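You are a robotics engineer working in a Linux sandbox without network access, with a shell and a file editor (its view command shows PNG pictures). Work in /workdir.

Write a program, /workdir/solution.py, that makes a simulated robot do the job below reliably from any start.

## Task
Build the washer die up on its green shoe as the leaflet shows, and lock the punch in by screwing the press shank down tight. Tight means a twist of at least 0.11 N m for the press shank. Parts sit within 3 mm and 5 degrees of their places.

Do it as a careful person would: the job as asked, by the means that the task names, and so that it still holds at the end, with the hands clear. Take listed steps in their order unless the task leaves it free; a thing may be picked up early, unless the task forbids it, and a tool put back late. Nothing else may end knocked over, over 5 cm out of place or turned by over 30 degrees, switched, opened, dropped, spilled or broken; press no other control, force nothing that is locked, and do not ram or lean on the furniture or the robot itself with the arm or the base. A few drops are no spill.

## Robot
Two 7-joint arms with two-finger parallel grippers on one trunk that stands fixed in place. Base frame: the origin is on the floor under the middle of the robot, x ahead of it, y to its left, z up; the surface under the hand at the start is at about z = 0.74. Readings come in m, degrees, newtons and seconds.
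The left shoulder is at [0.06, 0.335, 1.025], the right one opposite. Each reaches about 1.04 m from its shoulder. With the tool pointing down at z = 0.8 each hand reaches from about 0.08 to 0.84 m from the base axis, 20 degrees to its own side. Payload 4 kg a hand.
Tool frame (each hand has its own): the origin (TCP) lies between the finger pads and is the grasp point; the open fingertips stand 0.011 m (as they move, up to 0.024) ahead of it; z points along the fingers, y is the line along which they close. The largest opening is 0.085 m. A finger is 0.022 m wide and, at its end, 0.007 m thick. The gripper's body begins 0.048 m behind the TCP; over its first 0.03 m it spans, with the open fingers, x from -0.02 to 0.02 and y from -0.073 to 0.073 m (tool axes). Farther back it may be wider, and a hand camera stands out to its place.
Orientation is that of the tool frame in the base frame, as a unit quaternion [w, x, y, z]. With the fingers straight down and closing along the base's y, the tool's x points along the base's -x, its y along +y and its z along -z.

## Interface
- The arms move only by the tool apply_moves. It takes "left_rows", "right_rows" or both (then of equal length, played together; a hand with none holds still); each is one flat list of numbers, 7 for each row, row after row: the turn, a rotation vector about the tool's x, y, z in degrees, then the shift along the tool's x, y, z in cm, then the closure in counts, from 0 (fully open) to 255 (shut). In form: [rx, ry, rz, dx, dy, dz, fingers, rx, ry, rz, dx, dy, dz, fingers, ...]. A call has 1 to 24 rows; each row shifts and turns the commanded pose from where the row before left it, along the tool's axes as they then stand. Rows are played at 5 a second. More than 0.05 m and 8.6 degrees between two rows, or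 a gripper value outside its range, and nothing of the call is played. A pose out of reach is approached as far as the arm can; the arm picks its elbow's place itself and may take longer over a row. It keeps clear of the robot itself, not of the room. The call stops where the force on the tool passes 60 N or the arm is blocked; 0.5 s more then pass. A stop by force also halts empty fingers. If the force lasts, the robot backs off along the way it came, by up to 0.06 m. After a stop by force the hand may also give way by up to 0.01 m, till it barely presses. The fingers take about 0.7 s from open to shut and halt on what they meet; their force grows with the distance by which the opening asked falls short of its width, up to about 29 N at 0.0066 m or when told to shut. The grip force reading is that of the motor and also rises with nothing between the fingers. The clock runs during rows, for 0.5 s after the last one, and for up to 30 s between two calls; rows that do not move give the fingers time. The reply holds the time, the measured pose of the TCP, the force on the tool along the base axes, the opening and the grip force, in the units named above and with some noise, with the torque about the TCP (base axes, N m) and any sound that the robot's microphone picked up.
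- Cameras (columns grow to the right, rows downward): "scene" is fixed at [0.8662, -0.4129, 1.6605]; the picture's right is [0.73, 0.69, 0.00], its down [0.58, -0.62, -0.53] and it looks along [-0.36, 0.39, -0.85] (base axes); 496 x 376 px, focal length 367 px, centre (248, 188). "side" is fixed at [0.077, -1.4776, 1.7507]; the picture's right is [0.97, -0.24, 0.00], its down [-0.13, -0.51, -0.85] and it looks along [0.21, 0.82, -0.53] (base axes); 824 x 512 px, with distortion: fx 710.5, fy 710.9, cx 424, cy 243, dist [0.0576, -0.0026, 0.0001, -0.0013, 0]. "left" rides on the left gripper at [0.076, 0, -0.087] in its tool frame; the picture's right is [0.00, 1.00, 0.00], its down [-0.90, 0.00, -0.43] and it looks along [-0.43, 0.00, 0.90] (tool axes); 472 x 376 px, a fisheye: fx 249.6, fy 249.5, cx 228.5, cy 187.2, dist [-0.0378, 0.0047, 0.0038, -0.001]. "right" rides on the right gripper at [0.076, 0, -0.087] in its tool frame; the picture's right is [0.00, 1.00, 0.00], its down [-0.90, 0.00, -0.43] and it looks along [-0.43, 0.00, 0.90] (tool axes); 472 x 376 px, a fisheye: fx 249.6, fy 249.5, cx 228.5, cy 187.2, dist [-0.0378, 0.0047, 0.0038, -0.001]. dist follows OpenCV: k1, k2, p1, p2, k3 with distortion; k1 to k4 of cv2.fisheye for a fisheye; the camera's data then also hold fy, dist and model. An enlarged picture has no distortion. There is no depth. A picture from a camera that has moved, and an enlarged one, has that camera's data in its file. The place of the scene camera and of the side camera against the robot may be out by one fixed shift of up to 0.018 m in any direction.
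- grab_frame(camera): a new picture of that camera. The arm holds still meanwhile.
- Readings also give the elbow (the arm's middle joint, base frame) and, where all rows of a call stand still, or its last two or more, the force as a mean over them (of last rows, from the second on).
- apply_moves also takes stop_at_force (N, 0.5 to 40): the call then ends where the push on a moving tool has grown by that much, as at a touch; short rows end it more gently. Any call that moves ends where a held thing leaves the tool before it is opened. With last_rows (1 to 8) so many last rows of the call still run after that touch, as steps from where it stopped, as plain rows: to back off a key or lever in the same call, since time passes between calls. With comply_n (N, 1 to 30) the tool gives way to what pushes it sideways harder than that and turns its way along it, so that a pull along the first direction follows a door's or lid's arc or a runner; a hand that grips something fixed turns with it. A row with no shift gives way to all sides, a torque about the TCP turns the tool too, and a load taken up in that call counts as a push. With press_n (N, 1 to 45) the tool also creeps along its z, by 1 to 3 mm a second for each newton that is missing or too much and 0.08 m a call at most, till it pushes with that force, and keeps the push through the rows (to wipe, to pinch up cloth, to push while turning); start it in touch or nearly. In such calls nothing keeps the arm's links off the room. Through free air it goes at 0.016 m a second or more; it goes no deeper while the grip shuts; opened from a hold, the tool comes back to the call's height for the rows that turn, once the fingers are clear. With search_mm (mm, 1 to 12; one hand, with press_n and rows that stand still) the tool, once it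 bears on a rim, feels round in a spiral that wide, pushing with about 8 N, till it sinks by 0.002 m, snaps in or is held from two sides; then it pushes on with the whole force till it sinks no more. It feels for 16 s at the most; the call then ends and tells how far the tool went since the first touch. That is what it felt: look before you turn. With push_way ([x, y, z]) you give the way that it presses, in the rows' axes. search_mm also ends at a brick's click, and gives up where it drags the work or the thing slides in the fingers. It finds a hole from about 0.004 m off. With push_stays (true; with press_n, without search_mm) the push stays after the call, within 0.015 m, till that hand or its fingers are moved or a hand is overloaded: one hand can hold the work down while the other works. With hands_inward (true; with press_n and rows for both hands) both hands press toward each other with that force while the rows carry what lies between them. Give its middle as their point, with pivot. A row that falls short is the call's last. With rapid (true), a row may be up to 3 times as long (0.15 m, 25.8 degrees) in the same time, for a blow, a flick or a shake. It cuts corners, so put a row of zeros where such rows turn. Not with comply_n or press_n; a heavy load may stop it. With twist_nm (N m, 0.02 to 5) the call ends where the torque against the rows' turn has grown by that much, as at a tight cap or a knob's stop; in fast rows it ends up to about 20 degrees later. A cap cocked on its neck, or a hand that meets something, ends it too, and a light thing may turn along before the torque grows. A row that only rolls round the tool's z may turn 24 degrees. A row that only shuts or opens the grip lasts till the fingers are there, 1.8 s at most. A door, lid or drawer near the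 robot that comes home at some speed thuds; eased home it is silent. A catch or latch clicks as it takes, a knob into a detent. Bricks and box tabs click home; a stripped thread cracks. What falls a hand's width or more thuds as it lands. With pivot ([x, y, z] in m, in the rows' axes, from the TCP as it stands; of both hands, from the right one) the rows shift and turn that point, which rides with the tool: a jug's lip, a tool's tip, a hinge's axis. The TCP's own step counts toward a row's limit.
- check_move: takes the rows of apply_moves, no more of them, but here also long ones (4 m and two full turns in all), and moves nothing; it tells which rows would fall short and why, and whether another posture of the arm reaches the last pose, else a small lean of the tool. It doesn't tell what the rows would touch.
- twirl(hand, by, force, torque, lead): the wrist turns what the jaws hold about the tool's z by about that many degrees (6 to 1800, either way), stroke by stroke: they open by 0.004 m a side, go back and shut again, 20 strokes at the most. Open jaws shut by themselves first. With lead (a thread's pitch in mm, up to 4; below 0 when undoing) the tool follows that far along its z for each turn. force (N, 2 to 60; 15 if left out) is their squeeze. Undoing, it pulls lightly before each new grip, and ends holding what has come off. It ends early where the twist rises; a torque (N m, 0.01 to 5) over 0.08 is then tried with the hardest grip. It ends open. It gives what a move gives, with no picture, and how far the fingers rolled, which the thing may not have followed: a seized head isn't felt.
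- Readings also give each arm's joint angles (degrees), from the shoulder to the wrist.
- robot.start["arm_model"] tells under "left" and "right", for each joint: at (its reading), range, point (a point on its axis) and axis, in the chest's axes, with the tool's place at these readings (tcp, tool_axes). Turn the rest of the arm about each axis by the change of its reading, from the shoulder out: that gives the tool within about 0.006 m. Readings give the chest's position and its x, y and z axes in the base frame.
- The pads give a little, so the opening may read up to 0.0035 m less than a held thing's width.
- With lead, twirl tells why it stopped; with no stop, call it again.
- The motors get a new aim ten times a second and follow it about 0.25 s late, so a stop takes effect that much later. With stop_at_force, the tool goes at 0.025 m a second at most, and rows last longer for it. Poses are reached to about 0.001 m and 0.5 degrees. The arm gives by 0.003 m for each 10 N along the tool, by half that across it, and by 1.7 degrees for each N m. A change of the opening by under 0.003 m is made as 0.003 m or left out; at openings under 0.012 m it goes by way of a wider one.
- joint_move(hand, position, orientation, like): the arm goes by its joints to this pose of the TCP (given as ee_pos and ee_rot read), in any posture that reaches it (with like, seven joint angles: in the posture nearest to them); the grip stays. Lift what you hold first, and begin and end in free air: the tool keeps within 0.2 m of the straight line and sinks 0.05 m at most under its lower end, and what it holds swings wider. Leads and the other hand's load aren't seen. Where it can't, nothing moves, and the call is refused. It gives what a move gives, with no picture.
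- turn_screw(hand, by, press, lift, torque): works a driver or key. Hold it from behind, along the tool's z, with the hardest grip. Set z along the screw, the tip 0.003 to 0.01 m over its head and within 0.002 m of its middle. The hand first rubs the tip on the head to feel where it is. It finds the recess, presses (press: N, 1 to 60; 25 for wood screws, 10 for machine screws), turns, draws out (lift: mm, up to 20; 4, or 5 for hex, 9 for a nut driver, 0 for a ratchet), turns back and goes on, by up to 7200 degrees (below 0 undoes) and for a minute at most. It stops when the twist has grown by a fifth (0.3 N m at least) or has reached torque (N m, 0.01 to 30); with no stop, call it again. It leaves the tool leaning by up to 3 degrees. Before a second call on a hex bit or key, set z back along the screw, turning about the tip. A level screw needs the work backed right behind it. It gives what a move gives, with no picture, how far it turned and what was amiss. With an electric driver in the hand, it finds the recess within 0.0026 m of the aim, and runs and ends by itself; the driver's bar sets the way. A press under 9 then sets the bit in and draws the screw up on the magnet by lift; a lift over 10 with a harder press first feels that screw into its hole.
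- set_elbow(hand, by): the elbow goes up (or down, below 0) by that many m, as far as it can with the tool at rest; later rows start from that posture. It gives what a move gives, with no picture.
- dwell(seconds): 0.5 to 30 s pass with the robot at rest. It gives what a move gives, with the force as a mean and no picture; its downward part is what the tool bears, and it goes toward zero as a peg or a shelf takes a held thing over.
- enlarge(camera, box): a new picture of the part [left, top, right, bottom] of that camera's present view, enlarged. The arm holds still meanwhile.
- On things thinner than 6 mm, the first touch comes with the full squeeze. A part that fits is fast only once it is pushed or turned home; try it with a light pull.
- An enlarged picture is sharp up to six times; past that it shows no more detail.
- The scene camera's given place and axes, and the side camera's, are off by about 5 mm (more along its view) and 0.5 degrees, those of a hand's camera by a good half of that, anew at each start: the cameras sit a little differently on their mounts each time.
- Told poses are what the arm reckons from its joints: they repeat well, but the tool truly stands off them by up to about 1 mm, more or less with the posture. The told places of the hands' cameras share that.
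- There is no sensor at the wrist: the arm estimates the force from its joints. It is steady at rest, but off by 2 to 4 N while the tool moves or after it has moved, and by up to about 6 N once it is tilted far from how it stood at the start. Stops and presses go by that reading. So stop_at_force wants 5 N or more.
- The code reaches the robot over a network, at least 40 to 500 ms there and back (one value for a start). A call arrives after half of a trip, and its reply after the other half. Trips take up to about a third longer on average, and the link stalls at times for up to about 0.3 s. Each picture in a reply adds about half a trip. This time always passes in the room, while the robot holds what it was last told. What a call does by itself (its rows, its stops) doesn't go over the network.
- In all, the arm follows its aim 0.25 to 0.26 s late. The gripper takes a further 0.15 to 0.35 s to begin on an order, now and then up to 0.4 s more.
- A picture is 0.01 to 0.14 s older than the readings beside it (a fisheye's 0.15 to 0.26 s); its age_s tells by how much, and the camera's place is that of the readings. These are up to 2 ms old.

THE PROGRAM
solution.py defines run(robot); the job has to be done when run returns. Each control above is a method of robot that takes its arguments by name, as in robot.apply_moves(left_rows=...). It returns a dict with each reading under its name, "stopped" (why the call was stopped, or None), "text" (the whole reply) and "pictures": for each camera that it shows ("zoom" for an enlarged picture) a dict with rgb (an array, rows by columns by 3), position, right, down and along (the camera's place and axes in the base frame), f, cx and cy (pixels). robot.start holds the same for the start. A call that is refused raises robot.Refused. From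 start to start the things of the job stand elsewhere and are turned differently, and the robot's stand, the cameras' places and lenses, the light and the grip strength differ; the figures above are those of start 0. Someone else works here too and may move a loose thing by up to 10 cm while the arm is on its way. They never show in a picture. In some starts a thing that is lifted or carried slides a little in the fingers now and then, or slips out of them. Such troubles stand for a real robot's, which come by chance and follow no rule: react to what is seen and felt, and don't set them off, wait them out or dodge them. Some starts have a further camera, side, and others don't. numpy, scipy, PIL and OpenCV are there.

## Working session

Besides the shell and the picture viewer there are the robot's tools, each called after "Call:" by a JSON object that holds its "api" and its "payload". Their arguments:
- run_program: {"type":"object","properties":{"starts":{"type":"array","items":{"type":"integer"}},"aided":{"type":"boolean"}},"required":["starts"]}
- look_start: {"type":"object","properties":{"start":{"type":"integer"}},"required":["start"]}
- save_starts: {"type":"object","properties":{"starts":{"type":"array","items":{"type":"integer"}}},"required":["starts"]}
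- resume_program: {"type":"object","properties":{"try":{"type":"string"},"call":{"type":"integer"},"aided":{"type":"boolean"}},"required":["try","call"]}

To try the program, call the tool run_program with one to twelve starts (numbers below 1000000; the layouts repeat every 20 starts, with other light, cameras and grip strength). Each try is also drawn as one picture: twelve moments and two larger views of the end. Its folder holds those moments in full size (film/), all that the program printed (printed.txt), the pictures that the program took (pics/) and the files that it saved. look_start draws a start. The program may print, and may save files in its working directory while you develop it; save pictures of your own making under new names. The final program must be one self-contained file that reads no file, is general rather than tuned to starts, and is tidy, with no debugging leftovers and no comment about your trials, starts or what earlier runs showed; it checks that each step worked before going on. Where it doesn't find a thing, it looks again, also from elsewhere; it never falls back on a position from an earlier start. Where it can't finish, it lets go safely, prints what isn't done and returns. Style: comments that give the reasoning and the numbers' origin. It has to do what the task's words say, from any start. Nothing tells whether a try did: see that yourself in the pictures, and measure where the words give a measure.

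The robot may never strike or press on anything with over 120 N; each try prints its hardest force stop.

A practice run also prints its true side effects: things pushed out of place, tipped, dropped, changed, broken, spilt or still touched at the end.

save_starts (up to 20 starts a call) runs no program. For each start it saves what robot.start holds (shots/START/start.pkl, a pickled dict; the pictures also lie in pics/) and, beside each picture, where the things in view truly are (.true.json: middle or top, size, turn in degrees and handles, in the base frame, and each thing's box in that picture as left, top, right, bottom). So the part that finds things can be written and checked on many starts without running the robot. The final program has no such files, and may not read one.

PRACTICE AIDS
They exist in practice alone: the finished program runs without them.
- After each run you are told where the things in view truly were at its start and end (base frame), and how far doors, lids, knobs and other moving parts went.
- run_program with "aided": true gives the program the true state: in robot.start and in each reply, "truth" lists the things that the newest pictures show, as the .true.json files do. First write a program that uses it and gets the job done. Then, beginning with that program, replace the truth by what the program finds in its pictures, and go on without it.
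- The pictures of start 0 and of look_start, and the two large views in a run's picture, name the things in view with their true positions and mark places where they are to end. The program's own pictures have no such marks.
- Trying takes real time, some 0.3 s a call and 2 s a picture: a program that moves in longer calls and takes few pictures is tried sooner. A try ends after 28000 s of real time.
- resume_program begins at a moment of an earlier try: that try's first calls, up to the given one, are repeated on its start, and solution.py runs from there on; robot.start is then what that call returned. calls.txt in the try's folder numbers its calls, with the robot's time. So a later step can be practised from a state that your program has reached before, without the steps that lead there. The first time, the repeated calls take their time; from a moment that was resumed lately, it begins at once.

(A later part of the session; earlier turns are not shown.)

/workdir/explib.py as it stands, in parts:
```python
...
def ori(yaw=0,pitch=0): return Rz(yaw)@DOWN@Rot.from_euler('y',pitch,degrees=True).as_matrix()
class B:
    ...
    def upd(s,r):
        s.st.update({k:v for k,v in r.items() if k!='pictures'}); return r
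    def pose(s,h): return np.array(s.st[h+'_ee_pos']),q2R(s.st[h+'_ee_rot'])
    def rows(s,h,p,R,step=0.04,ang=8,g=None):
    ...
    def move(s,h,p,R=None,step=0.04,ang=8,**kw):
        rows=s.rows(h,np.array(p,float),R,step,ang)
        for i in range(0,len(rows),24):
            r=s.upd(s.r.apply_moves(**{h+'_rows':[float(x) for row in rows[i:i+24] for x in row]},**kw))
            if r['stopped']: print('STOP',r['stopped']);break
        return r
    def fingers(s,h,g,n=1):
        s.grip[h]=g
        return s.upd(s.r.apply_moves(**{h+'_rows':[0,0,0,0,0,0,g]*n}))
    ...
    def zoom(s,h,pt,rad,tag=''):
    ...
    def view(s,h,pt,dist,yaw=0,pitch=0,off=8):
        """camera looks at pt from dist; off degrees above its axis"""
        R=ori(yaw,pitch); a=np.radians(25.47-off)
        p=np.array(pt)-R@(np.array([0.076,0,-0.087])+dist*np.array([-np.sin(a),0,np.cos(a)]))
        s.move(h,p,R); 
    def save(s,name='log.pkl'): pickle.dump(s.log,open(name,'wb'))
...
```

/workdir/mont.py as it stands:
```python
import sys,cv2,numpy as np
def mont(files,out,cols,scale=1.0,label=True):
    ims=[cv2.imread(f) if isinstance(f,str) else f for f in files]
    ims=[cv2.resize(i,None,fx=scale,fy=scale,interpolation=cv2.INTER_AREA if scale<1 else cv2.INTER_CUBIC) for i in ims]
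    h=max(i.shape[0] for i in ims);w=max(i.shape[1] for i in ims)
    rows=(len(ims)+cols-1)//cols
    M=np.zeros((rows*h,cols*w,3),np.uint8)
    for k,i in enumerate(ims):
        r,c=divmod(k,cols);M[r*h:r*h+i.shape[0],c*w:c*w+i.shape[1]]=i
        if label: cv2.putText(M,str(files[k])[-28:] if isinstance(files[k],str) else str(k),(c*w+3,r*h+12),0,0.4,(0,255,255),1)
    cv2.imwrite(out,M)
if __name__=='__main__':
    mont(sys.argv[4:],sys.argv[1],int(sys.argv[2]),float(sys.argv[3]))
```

View /workdir/v/a.png

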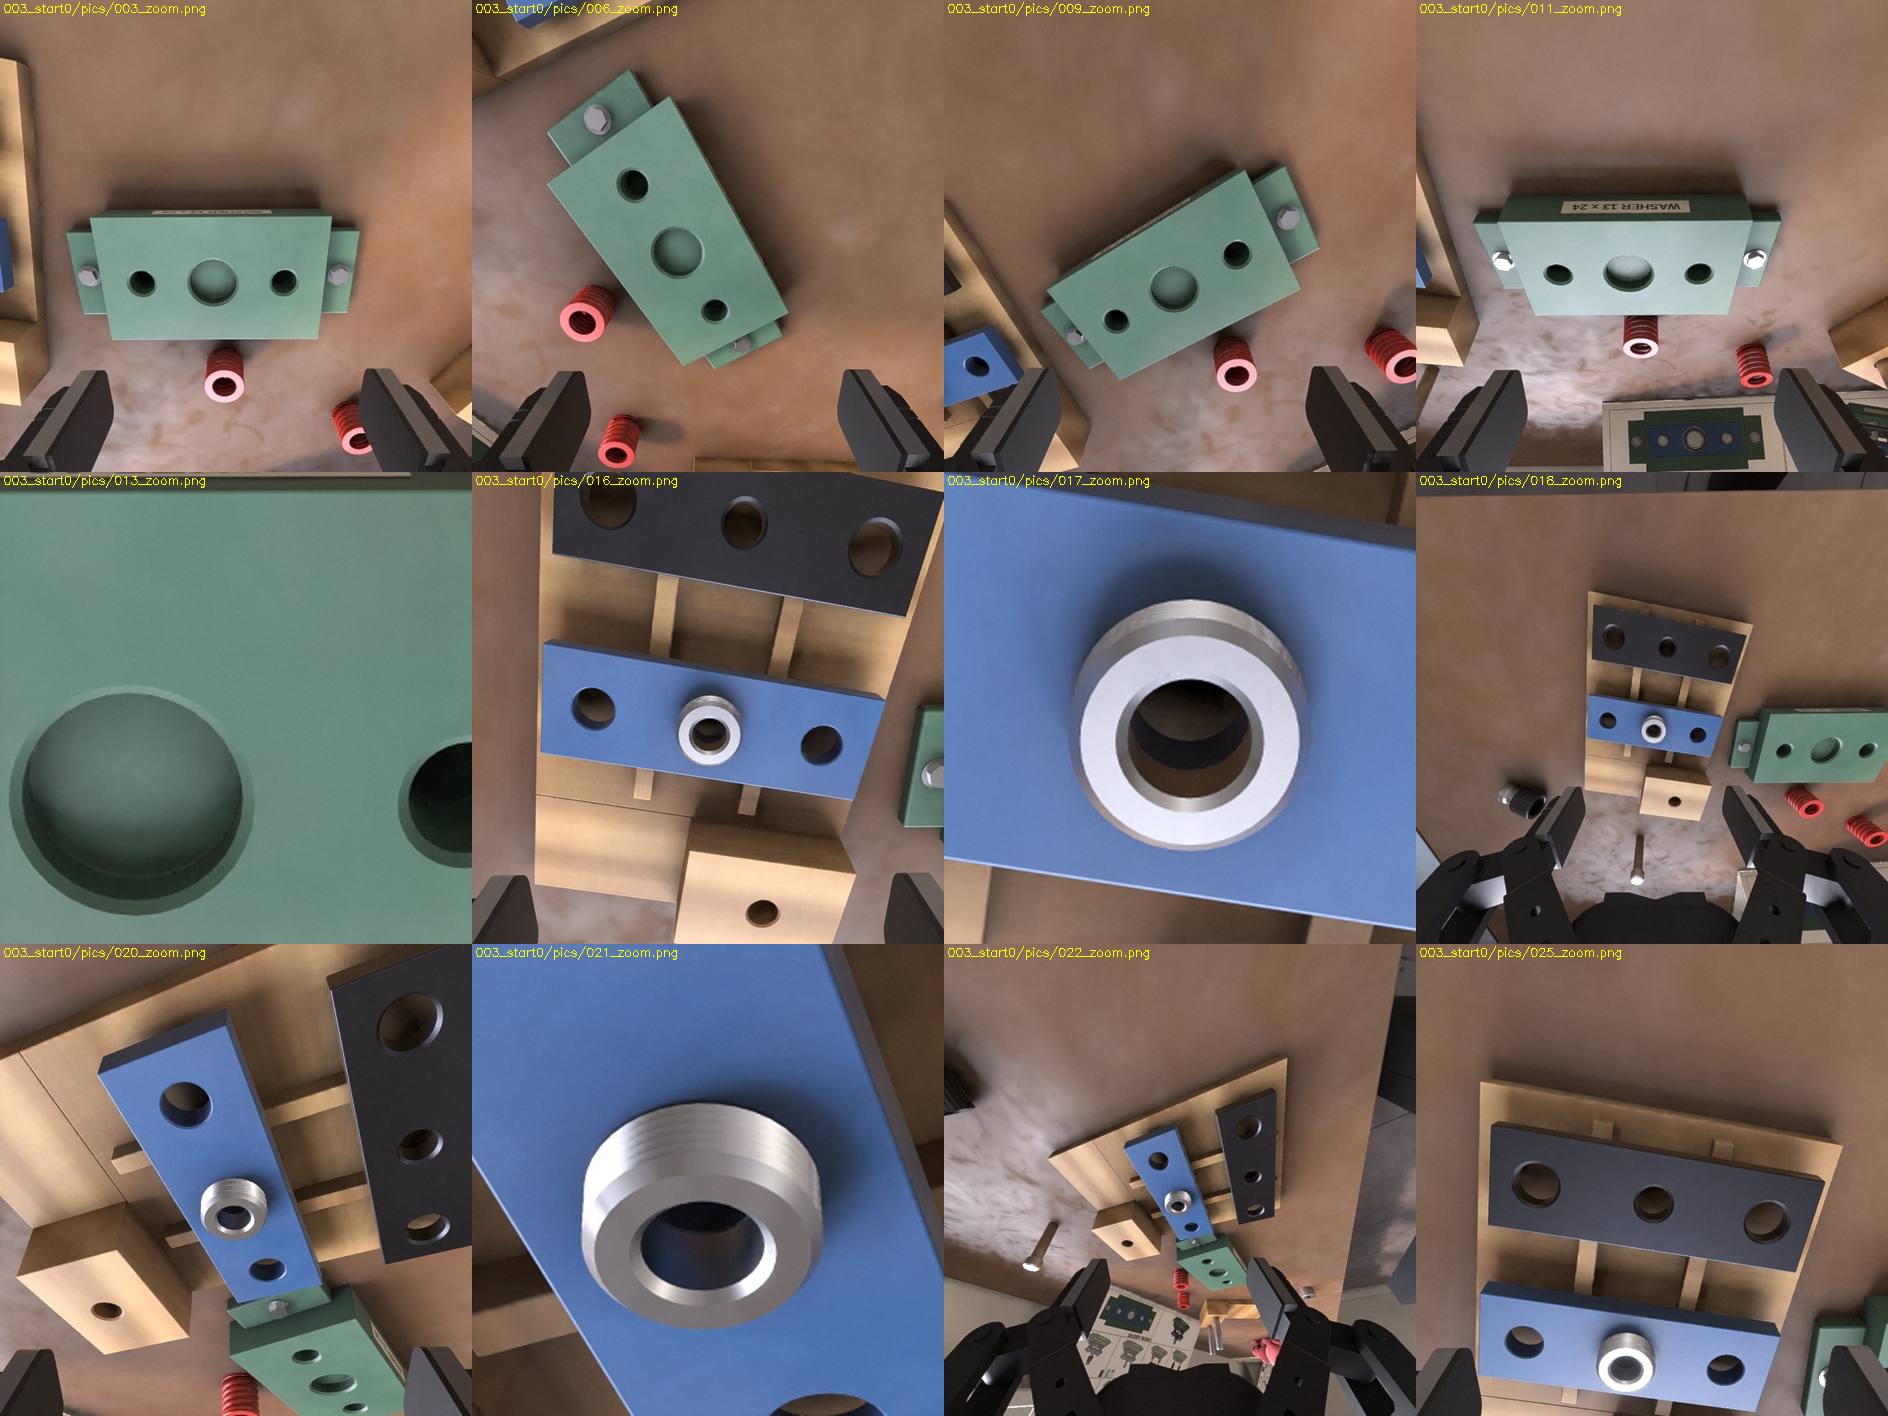

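View /workdir/v/b.png

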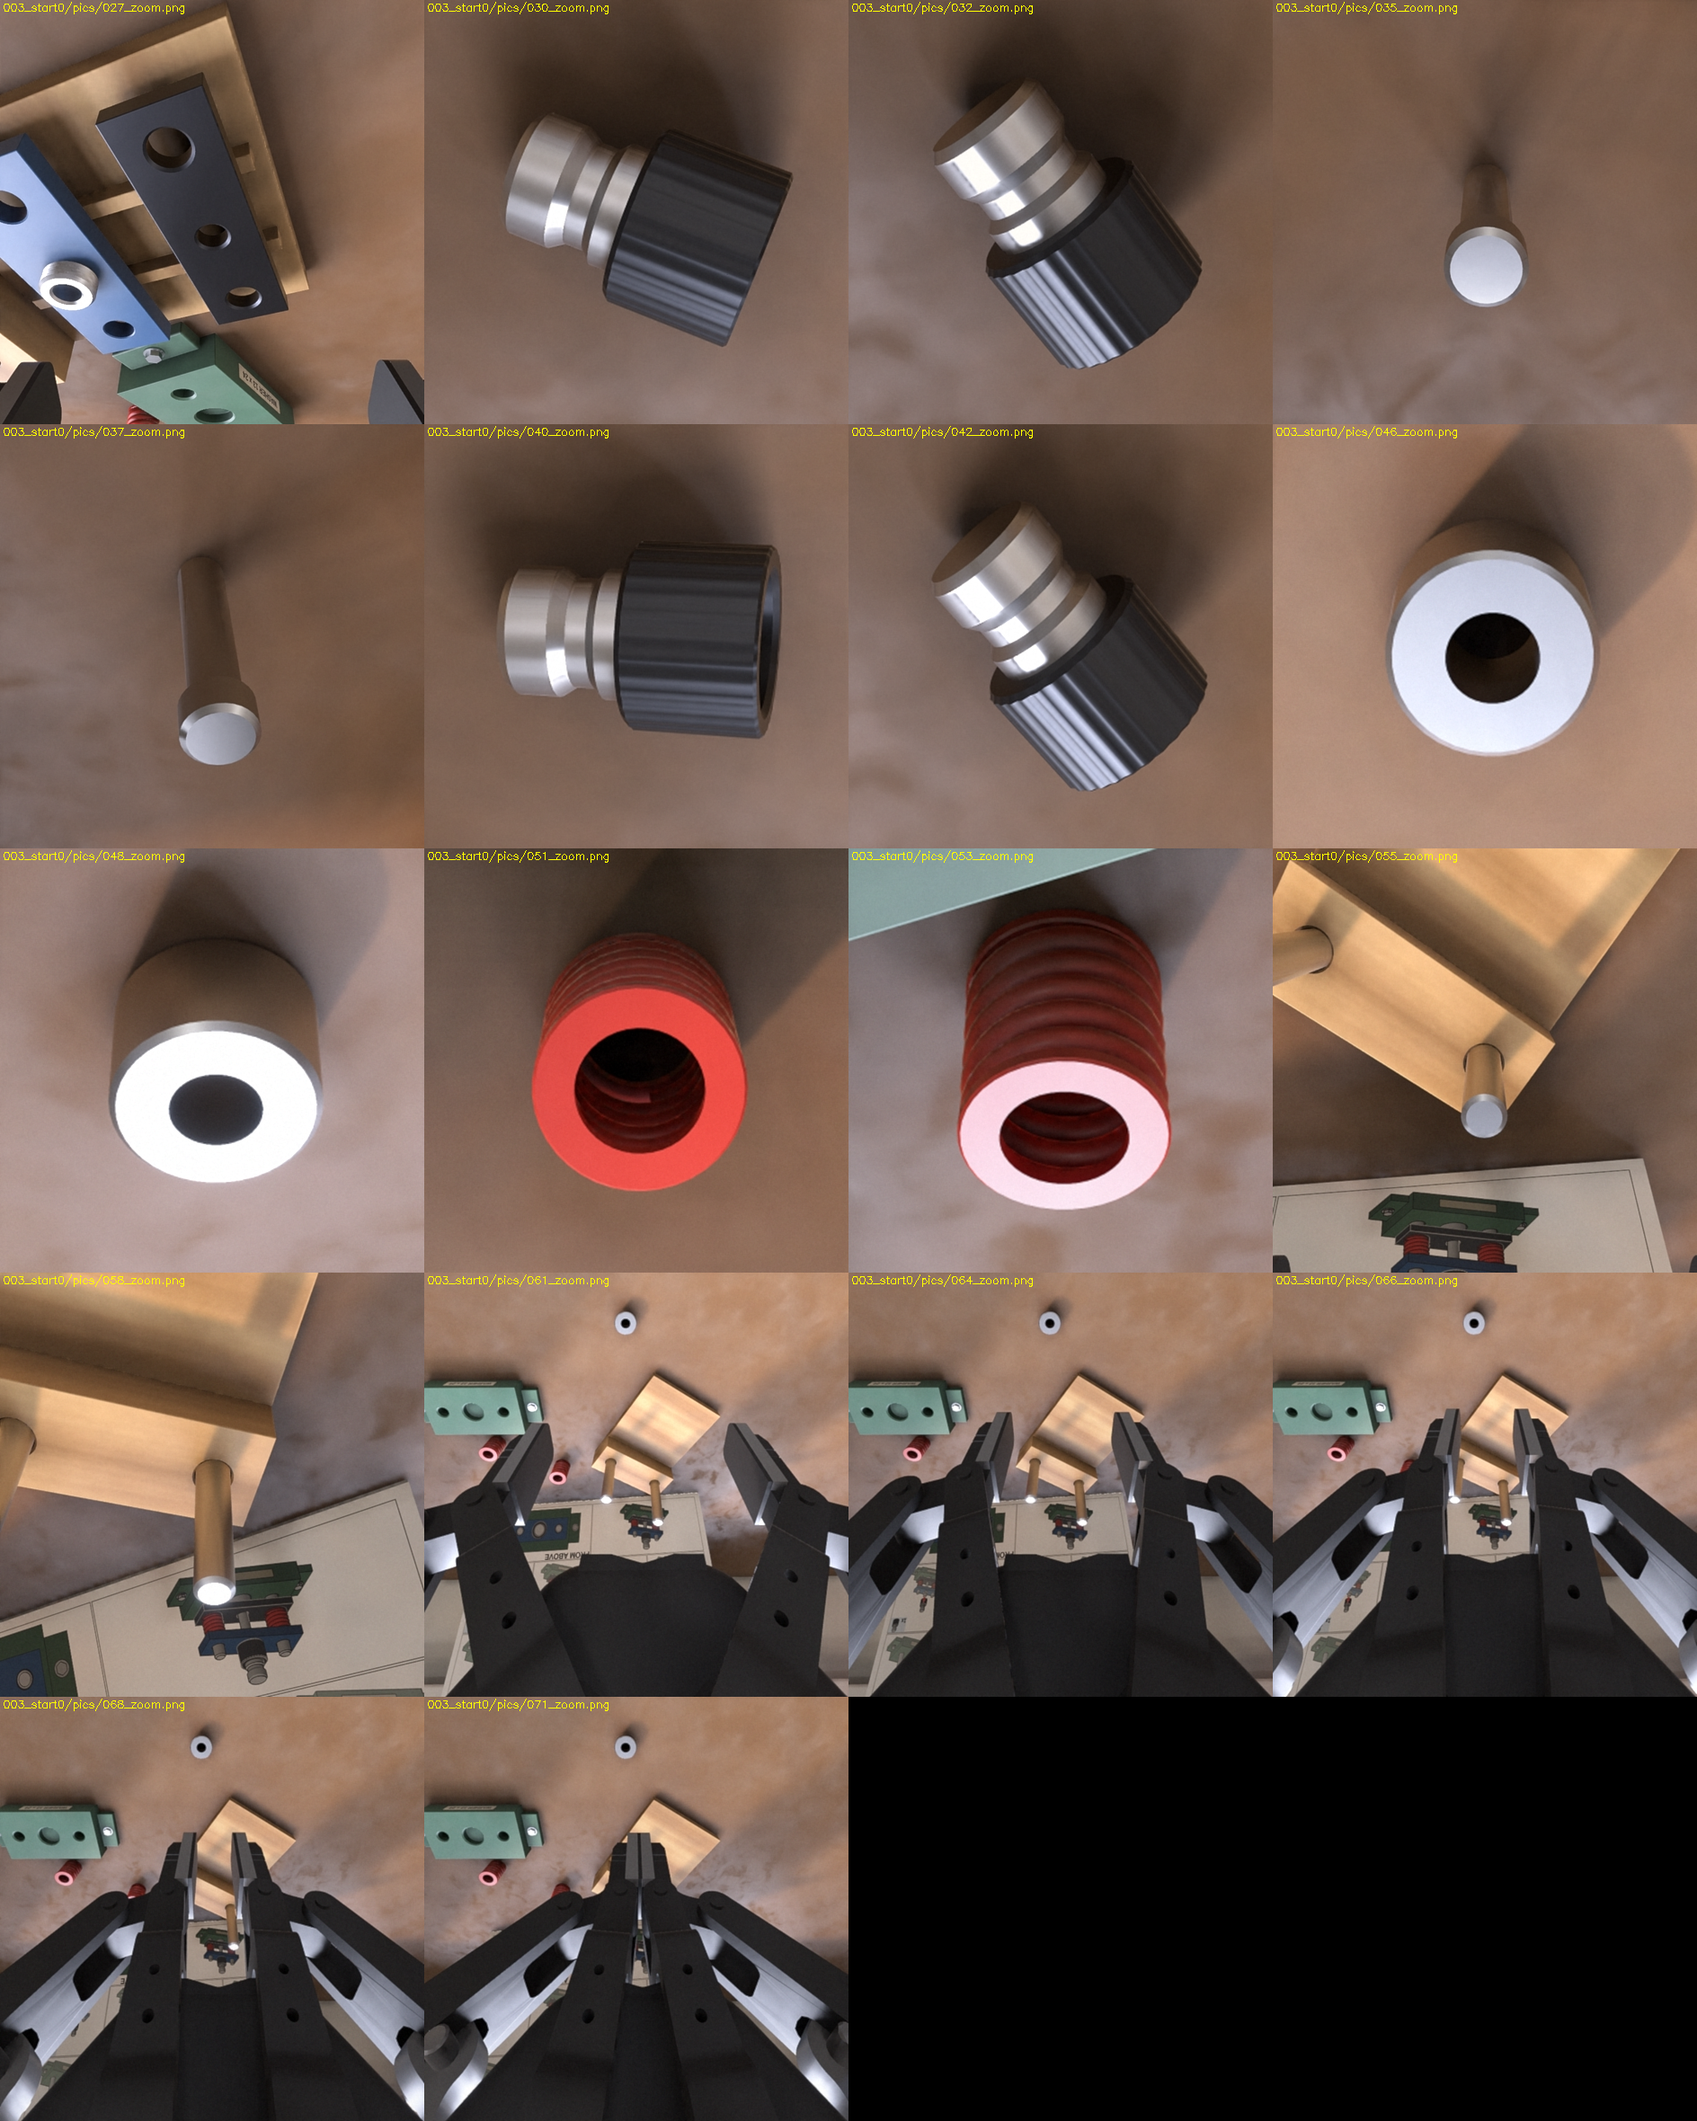

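```bash
cd /workdir; cat > meas.py <<'E'
import pickle,numpy as np,cv2
from scipy.optimize import least_squares
from scipy.spatial.transform import Rotation as Rot
from mont import mont
def A(z): return np.array([z['right'],z['down'],z['along']])
def proj(z,P):
    v=(np.atleast_2d(P)-z['position'])@A(z).T
    return v[:,:2]/v[:,2:]*z['f']+[z['cx'],z['cy']]
def ray(z,u): 
    d=np.array([(u[0]-z['cx'])/z['f'],(u[1]-z['cy'])/z['f'],1])@A(z); return d/np.linalg.norm(d)
def onz(z,u,h):
    d=ray(z,u); return z['position']+d*(h-z['position'][2])/d[2]
def tri(obs):
    M=np.zeros((3,3));b=np.zeros(3)
    for z,u in obs:
        d=ray(z,u);Q=np.eye(3)-np.outer(d,d);M+=Q;b+=Q@z['position']
    return np.linalg.solve(M,b)
def rect(z,o,ex,ey,w,h,ppm=6,grid=10):
    """picture on the plane through o spanned by ex,ey; w,h in mm"""
    xs=(np.arange(int(w*ppm))/ppm-w/2)/1000;ys=(np.arange(int(h*ppm))/ppm-h/2)/1000
    P=o+xs[None,:,None]*np.array(ex)+ys[:,None,None]*np.array(ey)
    u=proj(z,P.reshape(-1,3)).reshape(len(ys),len(xs),2).astype(np.float32)
    im=cv2.remap(z['rgb'][...,::-1].copy(),u[...,0]-.5,u[...,1]-.5,cv2.INTER_CUBIC)
    ov=im.copy()
    for k in range(-30,31):
        x=int(round((k*grid+w/2)*ppm));y=int(round((k*grid+h/2)*ppm))
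        cv2.line(ov,(x,0),(x,9999),(255,255,0),1);cv2.line(ov,(0,y),(9999,y),(255,255,0),1)
        cv2.putText(im,str(k*grid),(x+2,10),0,.35,(0,255,255));cv2.putText(im,str(k*grid),(0,y-2),0,.35,(0,255,255))
    return cv2.addWeighted(im,.75,ov,.25,0)
E
python3 - <<'E'
from meas import *
L=pickle.load(open('runs/003_start0/log.pkl','rb'))
Z=[l['pic'] for l in L]
for i,l in enumerate(L): 
    p,R=l['pose'];z=l['pic']
    print(i,l['tag'],np.round(R.T@(z['position']-p),4),np.round(A(z)@R,4).ravel(),z['f'],z['cx'],z['cy'],l['box'])
for name,us in dict(pocket=[(213,282),(677-472,251),(1174-944,287),(1628-1416,272)],h1=[(141,282),(633-472,184),(1116-944,320),(1558-1416,273)],h2=[(284,282),(714-472,310),(1237-944,254),(1699-1416,273)],
   c1=[(90,217),(669-472,96),(1047-944,290),(1497-1416,222)],c2=[(332,216),(788-472,313),(1245-944,171),(1753-1416,221)],c3=[(111,339),(547-472,184),(1119-944,379),(1534-1416,315)],c4=[(318,338),(683-472,365),(1300-944,289),(1729-1416,314)],
   e1=[(67,233),(629-472,70),(1041-944,311),(1474-1416,223)],e2=[(84,313),(547-472,133),(1090-944,369),(1507-1416,289)],bolt=[(88,275),(596-472,119),(1074-944,337),(1502-1416,260)]).items():
    P=tri(list(zip(Z,us)));print(name,P.round(4),[np.round(proj(z,P)[0]-u,1) for z,u in zip(Z,us)])
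E
```

```text
0 shoe [ 0.0767 -0.0001 -0.0868] [-1.200e-03  1.000e+00 -1.000e-03 -9.028e-01 -1.500e-03 -4.302e-01
 -4.302e-01  3.000e-04  9.028e-01] 348.7 234.6 313.7 [np.float64(103.84571857903667), np.float64(26.720999463775385), np.float64(353.6575980323626), np.float64(276.5328789171013)]
1 shoe [ 0.0766  0.0006 -0.0866] [-2.400e-03  9.999e-01  7.000e-04 -9.022e-01 -1.900e-03 -4.310e-01
 -4.310e-01 -1.700e-03  9.022e-01] 351.3 240.7 314.1 [np.float64(102.42267357941361), np.float64(27.627054386678964), np.float64(351.25818409322164), np.float64(276.462564900487)]
2 shoe [ 0.0767 -0.0004 -0.087 ] [ 1.100e-03  1.000e+00 -3.000e-04 -9.027e-01  9.000e-04 -4.301e-01
 -4.302e-01  8.000e-04  9.027e-01] 347.7 238.2 311.5 [np.float64(102.259813923829), np.float64(27.527334337370633), np.float64(352.55351662667067), np.float64(277.8210370402123)]
3 shoe [ 0.0768  0.0006 -0.0867] [-1.700e-03  1.000e+00  0.000e+00 -9.020e-01 -1.500e-03 -4.316e-01
 -4.316e-01 -9.000e-04  9.020e-01] 351.3 233.3 312.9 [np.float64(104.81464201608674), np.float64(27.541172306023526), np.float64(354.0022600818579), np.float64(276.72879037179473)]
4 shoe [ 0.0765  0.0006 -0.0872] [-3.300e-03  1.000e+00  2.000e-04 -9.023e-01 -2.800e-03 -4.312e-01
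 -4.312e-01 -1.600e-03  9.023e-01] 1642.5 235.8 472.7 [np.float64(194.4176531974044), np.float64(118.47260998378039), np.float64(262.8479314579418), np.float64(186.9028882443178)]
5 punch plate [ 0.0766  0.0004 -0.087 ] [-6.000e-04  1.000e+00  2.700e-03 -9.029e-01  6.000e-04 -4.297e-01
 -4.297e-01 -2.600e-03  9.029e-01] 493.5 237.1 323.5 [np.float64(128.69826147677588), np.float64(54.17799075965861), np.float64(327.1598772438324), np.float64(252.6396065267151)]
6 punch plate [ 0.0765  0.0001 -0.0871] [-6.000e-04  1.000e+00  3.200e-03 -9.031e-01  8.000e-04 -4.294e-01
 -4.294e-01 -3.100e-03  9.031e-01] 1760.8 239.6 484.5 [np.float64(196.91944189670156), np.float64(122.39917117958427), np.float64(258.9386968239067), np.float64(184.41842610678944)]
7 punch plate [ 0.0765  0.0002 -0.0871] [-6.000e-04  1.000e+00  3.300e-03 -9.031e-01  9.000e-04 -4.293e-01
 -4.293e-01 -3.200e-03  9.031e-01] 194.9 236.9 282.9 [np.float64(54.275155564129705), 0, np.float64(401.5829831564786), np.float64(327.0627124393613)]
8 punch plate [ 0.0764  0.0005 -0.0869] [-1.800e-03  1.000e+00 -8.000e-04 -9.030e-01 -1.900e-03 -4.294e-01
 -4.294e-01  0.000e+00  9.032e-01] 485.9 231.6 326.6 [np.float64(129.91460356623776), np.float64(52.14183172019246), np.float64(329.5183458782582), np.float64(251.74557403221291)]
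9 punch plate [ 0.0763  0.0007 -0.0869] [-0.0025  1.0001 -0.0012 -0.9035 -0.0027 -0.4284 -0.4285 -0.      0.9036] 1760.8 224.9 492.1 [np.float64(198.52838998599478), np.float64(120.75561813994949), np.float64(260.9045594585012), np.float64(183.13178761245587)]
10 punch plate [ 0.0762  0.0006 -0.0869] [-2.7000e-03  1.0001e+00 -1.1000e-03 -9.0360e-01 -2.9000e-03 -4.2830e-01
 -4.2830e-01 -1.0000e-04  9.0360e-01] 193.9 233.4 283.0 [np.float64(55.06320019923004), 0, np.float64(404.3697492452659), np.float64(326.5969773992206)]
11 stripper plate [ 0.0769  0.0002 -0.0869] [-2.000e-04  1.000e+00 -1.900e-03 -9.025e-01 -9.000e-04 -4.306e-01
 -4.306e-01  1.700e-03  9.025e-01] 486.9 234.5 325.2 [np.float64(129.4738636031948), np.float64(53.18977729027807), np.float64(328.77482053560044), np.float64(252.49073422268373)]
12 stripper plate [ 0.0761  0.0003 -0.087 ] [-3.400e-03  1.000e+00 -3.000e-04 -9.029e-01 -3.300e-03 -4.300e-01
 -4.299e-01 -1.100e-03  9.028e-01] 486.9 237.1 324.1 [np.float64(127.60825129253615), np.float64(52.52934888629159), np.float64(328.14019973430334), np.float64(253.0612973280588)]
13 press shank [ 0.0772  0.0003 -0.0866] [-1.50e-03  1.00e+00  1.70e-03 -9.01e-01 -6.00e-04 -4.34e-01 -4.34e-01
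 -2.10e-03  9.01e-01] 1106.0 238.4 395.9 [np.float64(178.01264028705089), np.float64(103.36453630505781), np.float64(278.3807842824457), np.float64(203.7326803004526)]
14 press shank [ 0.076   0.0007 -0.0875] [-9.000e-04  1.000e+00 -1.000e-04 -9.030e-01 -8.000e-04 -4.296e-01
 -4.296e-01 -3.000e-04  9.030e-01] 1096.4 197.3 395.7 [np.float64(185.6189554723332), np.float64(103.17108524161728), np.float64(286.5957819152034), np.float64(204.1479116844875)]
15 piercing punch [ 0.0769  0.0002 -0.0871] [-0.001   1.     -0.0019 -0.9022 -0.0016 -0.4313 -0.4313  0.0013  0.9021] 866.5 235.8 369.8 [np.float64(166.37311740734165), np.float64(90.24639636831867), np.float64(291.4279222368508), np.float64(215.30120119782785)]
16 piercing punch [ 0.0764  0.0007 -0.0866] [-2.900e-03  9.999e-01 -8.000e-04 -9.030e-01 -3.100e-03 -4.295e-01
 -4.295e-01 -6.000e-04  9.031e-01] 864.8 211.9 368.4 [np.float64(171.50734122256367), np.float64(90.16421839521612), np.float64(297.2182381494955), np.float64(215.875115322148)]
17 shank [ 0.0766  0.0001 -0.087 ] [ 2.400e-03  1.000e+00  9.000e-04 -9.023e-01  2.500e-03 -4.311e-01
 -4.310e-01  3.000e-04  9.023e-01] 1429.2 235.8 443.8 [np.float64(188.73776157626656), np.float64(112.58654470026865), np.float64(268.39727161103684), np.float64(192.2460547350389)]
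18 shank [ 0.076  -0.0005 -0.0871] [ 5.000e-04  1.000e+00 -9.000e-04 -9.022e-01 -0.000e+00 -4.314e-01
 -4.314e-01  1.000e-03  9.022e-01] 1342.1 171.8 476.8 [np.float64(198.365400643102), np.float64(103.51901834113733), np.float64(281.0465099780471), np.float64(186.2001276760824)]
19 die ring [ 0.0763  0.0009 -0.0864] [-1.300e-03  1.000e+00  1.400e-03 -9.022e-01 -5.000e-04 -4.313e-01
 -4.313e-01 -1.800e-03  9.022e-01] 1648.7 235.8 466.5 [np.float64(194.39235572256067), np.float64(119.35366884596459), np.float64(262.73684733061486), np.float64(187.69816045401882)]
20 die ring [ 0.0762  0.0008 -0.0859] [ 0.0000e+00  1.0001e+00 -1.3000e-03 -9.0310e-01 -5.0000e-04 -4.2950e-01
 -4.2950e-01  1.2000e-03  9.0310e-01] 1667.4 238.9 479.8 [np.float64(194.03893709945248), np.float64(118.35102692381172), np.float64(262.0815326852663), np.float64(186.39362250962552)]
21 die spring [ 0.0752  0.001  -0.086 ] [ 3.000e-04  1.000e+00  2.000e-04 -9.018e-01  4.000e-04 -4.322e-01
 -4.322e-01 -0.000e+00  9.018e-01] 1642.5 238.9 472.7 [np.float64(193.7661275403323), np.float64(118.24132044675886), np.float64(262.04610835558583), np.float64(186.52130126201237)]
22 die spring [ 0.0761  0.0008 -0.0859] [ 1.000e-04  1.000e+00 -7.000e-04 -9.035e-01 -3.000e-04 -4.287e-01
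 -4.287e-01  8.000e-04  9.034e-01] 1664.3 239.3 486.1 [np.float64(193.76373259156162), np.float64(117.19369209766245), np.float64(261.67575200167107), np.float64(185.1057115077719)]
23 guide pillar [ 0.0761  0.0002 -0.0857] [-1.000e-04  1.000e+00 -5.100e-03 -9.013e-01 -2.300e-03 -4.333e-01
 -4.333e-01  4.600e-03  9.013e-01] 609.7 235.8 353.4 [np.float64(144.85652611639307), np.float64(63.628117306484555), np.float64(311.94846029505885), np.float64(230.7200514851503)]
24 guide pillar [ 0.0765  0.0011 -0.0856] [ 1.700e-03  1.000e+00  1.200e-03 -9.037e-01  2.000e-03 -4.282e-01
 -4.282e-01 -3.000e-04  9.036e-01] 583.8 237.4 380.7 [np.float64(143.46581759752064), np.float64(51.644378103080186), np.float64(313.4853328395124), np.float64(221.66389334507195)]
25 fingers [ 0.0759  0.0005 -0.0861] [-4.000e-04  1.000e+00  1.000e-04 -9.025e-01 -3.000e-04 -4.305e-01
 -4.305e-01 -2.000e-04  9.025e-01] 270.2 235.8 123.4 [np.float64(88.05380577805093), np.float64(114.8289739043627), np.float64(368.9461942219491), 376]
26 fingers [ 0.0759  0.0004 -0.086 ] [-4.000e-04  1.000e+00  1.000e-04 -9.025e-01 -3.000e-04 -4.306e-01
 -4.306e-01 -2.000e-04  9.025e-01] 270.2 235.8 123.4 [np.float64(88.05380577805093), np.float64(114.8289739043627), np.float64(368.9461942219491), 376]
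27 fingers [ 0.0759  0.0005 -0.086 ] [-3.000e-04  1.000e+00  1.000e-04 -9.025e-01 -3.000e-04 -4.306e-01
 -4.306e-01 -2.000e-04  9.025e-01] 270.2 235.8 123.4 [np.float64(88.05380577805093), np.float64(114.8289739043627), np.float64(368.9461942219491), 376]
28 fingers [ 0.0759  0.0004 -0.086 ] [-3.000e-04  1.000e+00  1.000e-04 -9.025e-01 -3.000e-04 -4.306e-01
 -4.306e-01 -2.000e-04  9.025e-01] 270.2 235.8 123.4 [np.float64(88.05380577805093), np.float64(114.8289739043627), np.float64(368.9461942219491), 376]
29 fingers [ 0.0759  0.0005 -0.086 ] [-4.000e-04  1.000e+00  1.000e-04 -9.025e-01 -3.000e-04 -4.306e-01
 -4.306e-01 -2.000e-04  9.025e-01] 270.2 235.8 123.4 [np.float64(88.05380577805093), np.float64(114.8289739043627), np.float64(368.9461942219491), 376]
pocket [ 0.5251 -0.0498  0.7602] [array([-0.2,  0. ]), array([1. , 1.5]), array([-0.6,  1.7]), array([-0.2, -1.4])]
h1 [ 0.5252 -0.0972  0.7613] [array([0.5, 0.7]), array([1., 1.]), array([-0.4,  0.7]), array([-1. , -0.9])]
h2 [ 0.5251 -0.0024  0.7613] [array([-0.2,  0.7]), array([1.1, 1.1]), array([-0.4,  1.1]), array([-0.6, -1.3])]
c1 [ 0.4826 -0.123   0.7636] [array([-0.1,  1.1]), array([1. , 1.4]), array([-0.3,  0.4]), array([-0.9, -1. ])]
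c2 [0.482  0.0235 0.764 ] [array([-0.3,  1.2]), array([1. , 0.6]), array([-0.3,  0.3]), array([-0.6, -1. ])]
c3 [ 0.5672 -0.1228  0.7637] [array([0.3, 0.4]), array([ 1.1, -0.3]), array([-0.2,  1. ]), array([ 0. , -0.5])]
c4 [0.567  0.0241 0.7628] [array([-0.3,  0.6]), array([1., 1.]), array([0.4, 0.2]), array([-1.3, -0.9])]
e1 [ 0.4958 -0.1469  0.7468] [array([-0.1,  0.5]), array([0.7, 1.6]), array([-0.1,  0.1]), array([-1.3, -0.6])]
e2 [ 0.5551 -0.1456  0.7479] [array([0.8, 1.5]), array([1.8, 1.7]), array([ 0.1, -0.1]), array([-2.6, -0.6])]
bolt [ 0.525  -0.1375  0.7492] [array([-0.3,  1.3]), array([ 1.3, -0.5]), array([ 0.5, -0.1]), array([-0.4, -0.3])]
```

```bash
cd /workdir; cat > exp.py <<'E'
def both(b,pl,pr,Rl,Rr):
    L=b.rows('left',np.array(pl),Rl);R=b.rows('right',np.array(pr),Rr)
    n=max(len(L),len(R))+2
    L+=[[0]*6+[b.grip['left']]]*(n-len(L));R+=[[0]*6+[b.grip['right']]]*(n-len(R))
    r=b.upd(b.r.apply_moves(left_rows=[float(x) for r in L for x in r],right_rows=[float(x) for r in R for x in r]))
    if r['stopped']: print('STOP',r['stopped'])
def box(b,h,bx,tag):
    r=b.r.enlarge(camera=h,box=bx); z=r['pictures']['zoom']
    b.log.append(dict(tag=tag,h=h,pic=z,pose=b.pose(h),truth=r.get('truth'),gap=b.st[h+'_finger_gap'],box=bx)); return z
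def settle(b): b.upd(b.r.dwell(seconds=0.6))
def run(robot):
    b=B(robot); T={}
    for t in robot.start['truth']: T[t['name'],tuple(t['centre'])]=t
    best=(0,None)
    for x,pitch,yl,yr in ((0.41,0,0.13,-0.39),(0.41,0,0.39,-0.13),(0.62,-8,0.39,-0.13),(0.62,-8,0.13,-0.39)):
        both(b,[x,yl,1.07],[x,yr,1.07],ori(0,pitch),ori(0,pitch))
        for h in ('left','right'):
            z=box(b,h,[114,10,344,240],'survey')
            for t in b.log[-1]['truth']: T[t['name'],tuple(t['centre'])]=t
            im=z['rgb'].astype(float); m=((im[...,1]>1.12*im[...,0])&(im[...,1]>1.02*im[...,2])&(im[...,1]>50)).astype(np.uint8)
            n,lab,s,c=cv2.connectedComponentsWithStats(m)
            if n>1:
                k=1+np.argmax(s[1:,4])
                if s[k,4]>best[0]:
                    d=np.array([(c[k,0]-z['cx'])/z['f'],(c[k,1]-z['cy'])/z['f'],1])@np.array([z['right'],z['down'],z['along']])
                    best=(s[k,4],z['position']+d*(0.765-z['position'][2])/d[2])
    shoe=best[1]; print('shoe',shoe)
    park={'left':[0.40,0.42,1.07],'right':[0.40,-0.45,1.07]}
    both(b,park['left'],park['right'],ori(),ori())
    for h,sg in (('left',1),('right',-1)):
        for k,t in T.items():
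            p=np.array(t['centre'])
            if t['name'] not in ('die ring','die spring','piercing punch','press shank') or (p[1]>0)!=(sg>0): continue
            for dy in (-0.09,0.09):
                b.move(h,[np.clip(p[0]+0.0,0.36,0.6),p[1]+dy+sg*0.03,1.05],ori()); settle(b); b.zoom(h,p,0.055,t['name']); b.log[-1]['thing']=t
        b.move(h,[shoe[0],shoe[1]+sg*0.05,1.0],ori())
        for yaw,pitch,dist in ((0,0,0.24),(0,-25,0.26),(60,10,0.24),(120,-15,0.30),(180,0,0.24)):
            b.view(h,shoe,dist,sg*yaw,pitch); settle(b); b.zoom(h,shoe,0.11,'shoe'); b.log[-1]['q']=b.st[h+'_joint angles']
        b.move(h,[shoe[0],shoe[1]+sg*0.05,1.0],ori(sg*90))
        b.move(h,park[h],ori())
        for g,bx in ((0,[85,205,165,285]),(0,[295,205,375,285]),(180,[180,190,280,290])):
            b.fingers(h,g,3); box(b,h,bx,'fingers')
        b.fingers(h,0,1)
    b.log.append(dict(tag='truth',T=list(T.values()),shoe=shoe,start={k:v for k,v in robot.start.items() if k!='pictures'}))
    b.save()
E
cat explib.py exp.py > solution.py
```

```text
(no output)
```

Call:
{"api": "run_program", "payload": {"starts": [14,17], "aided": true}}

```text
start 14: the program ran to its end; ended at 108 s after 93 calls; force stops 0; side effects: none; picture: runs/004_start14/film.png
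truly, at the start (base frame, m): guide pillar middle [0.416, 0.158, 0.801], turned -94.0 degrees; die spring middle [0.533, 0.223, 0.756], turned 75.0 degrees; guide pillar middle [0.409, 0.071, 0.801], turned -94.0 degrees; die spring middle [0.263, -0.135, 0.756], turned 11.0 degrees; die ring middle [0.478, 0.001, 0.755], turned -72.0 degrees; stripper plate middle [0.314, -0.357, 0.768], turned -90.0 degrees; punch plate middle [0.386, -0.357, 0.774], turned -90.0 degrees; piercing punch middle [0.52, -0.371, 0.774], turned 103.0 degrees; press shank middle [0.526, -0.49, 0.758], turned -32.0 degrees; plate holder middle [0.386, -0.357, 0.762], turned -90.0 degrees; pillar holder middle [0.346, 0.119, 0.76], turned -94.0 degrees; washer die leaflet middle [0.799, 0.041, 0.873], turned -96.0 degrees
truly, at the end (base frame, m): guide pillar middle [0.416, 0.158, 0.801], turned -94.0 degrees; die spring middle [0.533, 0.223, 0.756], turned 75.0 degrees; guide pillar middle [0.409, 0.071, 0.801], turned -94.0 degrees; die spring middle [0.263, -0.135, 0.756], turned 11.0 degrees; die ring middle [0.478, 0.001, 0.755], turned -72.0 degrees; stripper plate middle [0.314, -0.357, 0.768], turned -90.0 degrees; punch plate middle [0.386, -0.357, 0.774], turned -90.0 degrees; piercing punch middle [0.52, -0.371, 0.774], turned 103.0 degrees; press shank middle [0.526, -0.49, 0.758], turned -32.0 degrees; plate holder middle [0.386, -0.357, 0.762], turned -90.0 degrees; pillar holder middle [0.346, 0.119, 0.76], turned -94.0 degrees
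truly, parts that move: right window handle turns from 0 (shut) to 90 (open) degrees: 0 at the start, 0 to 0 on the way, 0 at the end
shoe [ 0.71996309 -0.06256782  0.765     ]

start 17: the program ran to its end; ended at 120 s after 93 calls; force stops 0; side effects: none; picture: runs/004_start17/film.png
truly, at the start (base frame, m): guide pillar middle [0.656, 0.389, 0.801], turned -97.0 degrees; die spring middle [0.705, 0.117, 0.756], turned -137.0 degrees; guide pillar middle [0.646, 0.301, 0.801], turned -97.0 degrees; die spring middle [0.555, -0.021, 0.756], turned -93.0 degrees; die ring middle [0.515, 0.441, 0.756], turned -139.0 degrees; stripper plate middle [0.447, -0.159, 0.768], turned -80.0 degrees; punch plate middle [0.518, -0.146, 0.774], turned -80.0 degrees; piercing punch middle [0.797, -0.033, 0.774], turned -31.0 degrees; press shank middle [0.735, -0.157, 0.758], turned 8.0 degrees; pillar holder middle [0.585, 0.353, 0.76], turned -97.0 degrees; plate holder middle [0.518, -0.146, 0.762], turned -80.0 degrees
truly, at the end (base frame, m): guide pillar middle [0.656, 0.389, 0.801], turned -97.0 degrees; die spring middle [0.705, 0.117, 0.756], turned -137.0 degrees; guide pillar middle [0.646, 0.301, 0.801], turned -97.0 degrees; die spring middle [0.555, -0.021, 0.756], turned -93.0 degrees; die ring middle [0.515, 0.441, 0.756], turned -139.0 degrees; stripper plate middle [0.447, -0.159, 0.768], turned -80.0 degrees; punch plate middle [0.518, -0.146, 0.774], turned -80.0 degrees; piercing punch middle [0.797, -0.033, 0.774], turned -31.0 degrees; press shank middle [0.735, -0.157, 0.758], turned 8.0 degrees; pillar holder middle [0.585, 0.353, 0.76], turned -97.0 degrees
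shoe [0.57128758 0.10151605 0.765     ]
```

```bash
cd /workdir; cat > showlog.py <<'E'
import sys,pickle,cv2
from mont import mont
ims=[]
for d in sys.argv[4].split(','):
    L=pickle.load(open(d+'/log.pkl','rb'))
    for i,l in enumerate(L):
        if 'pic' in l and any(t in l['tag'] for t in sys.argv[5].split(',')):
            im=l['pic']['rgb'][...,::-1].copy(); cv2.putText(im,f"{d[-7:]} {i} {l['tag']}",(3,14),0,.5,(0,255,255)); ims.append(im)
mont(ims,sys.argv[1],int(sys.argv[2]),float(sys.argv[3]),False)
E
python3 showlog.py v/a.png 4 1 runs/004_start14,runs/004_start17 survey; python3 showlog.py v/b.png 5 0.8 runs/004_start14,runs/004_start17 die,punch,shank
```

```text
(no output)
```

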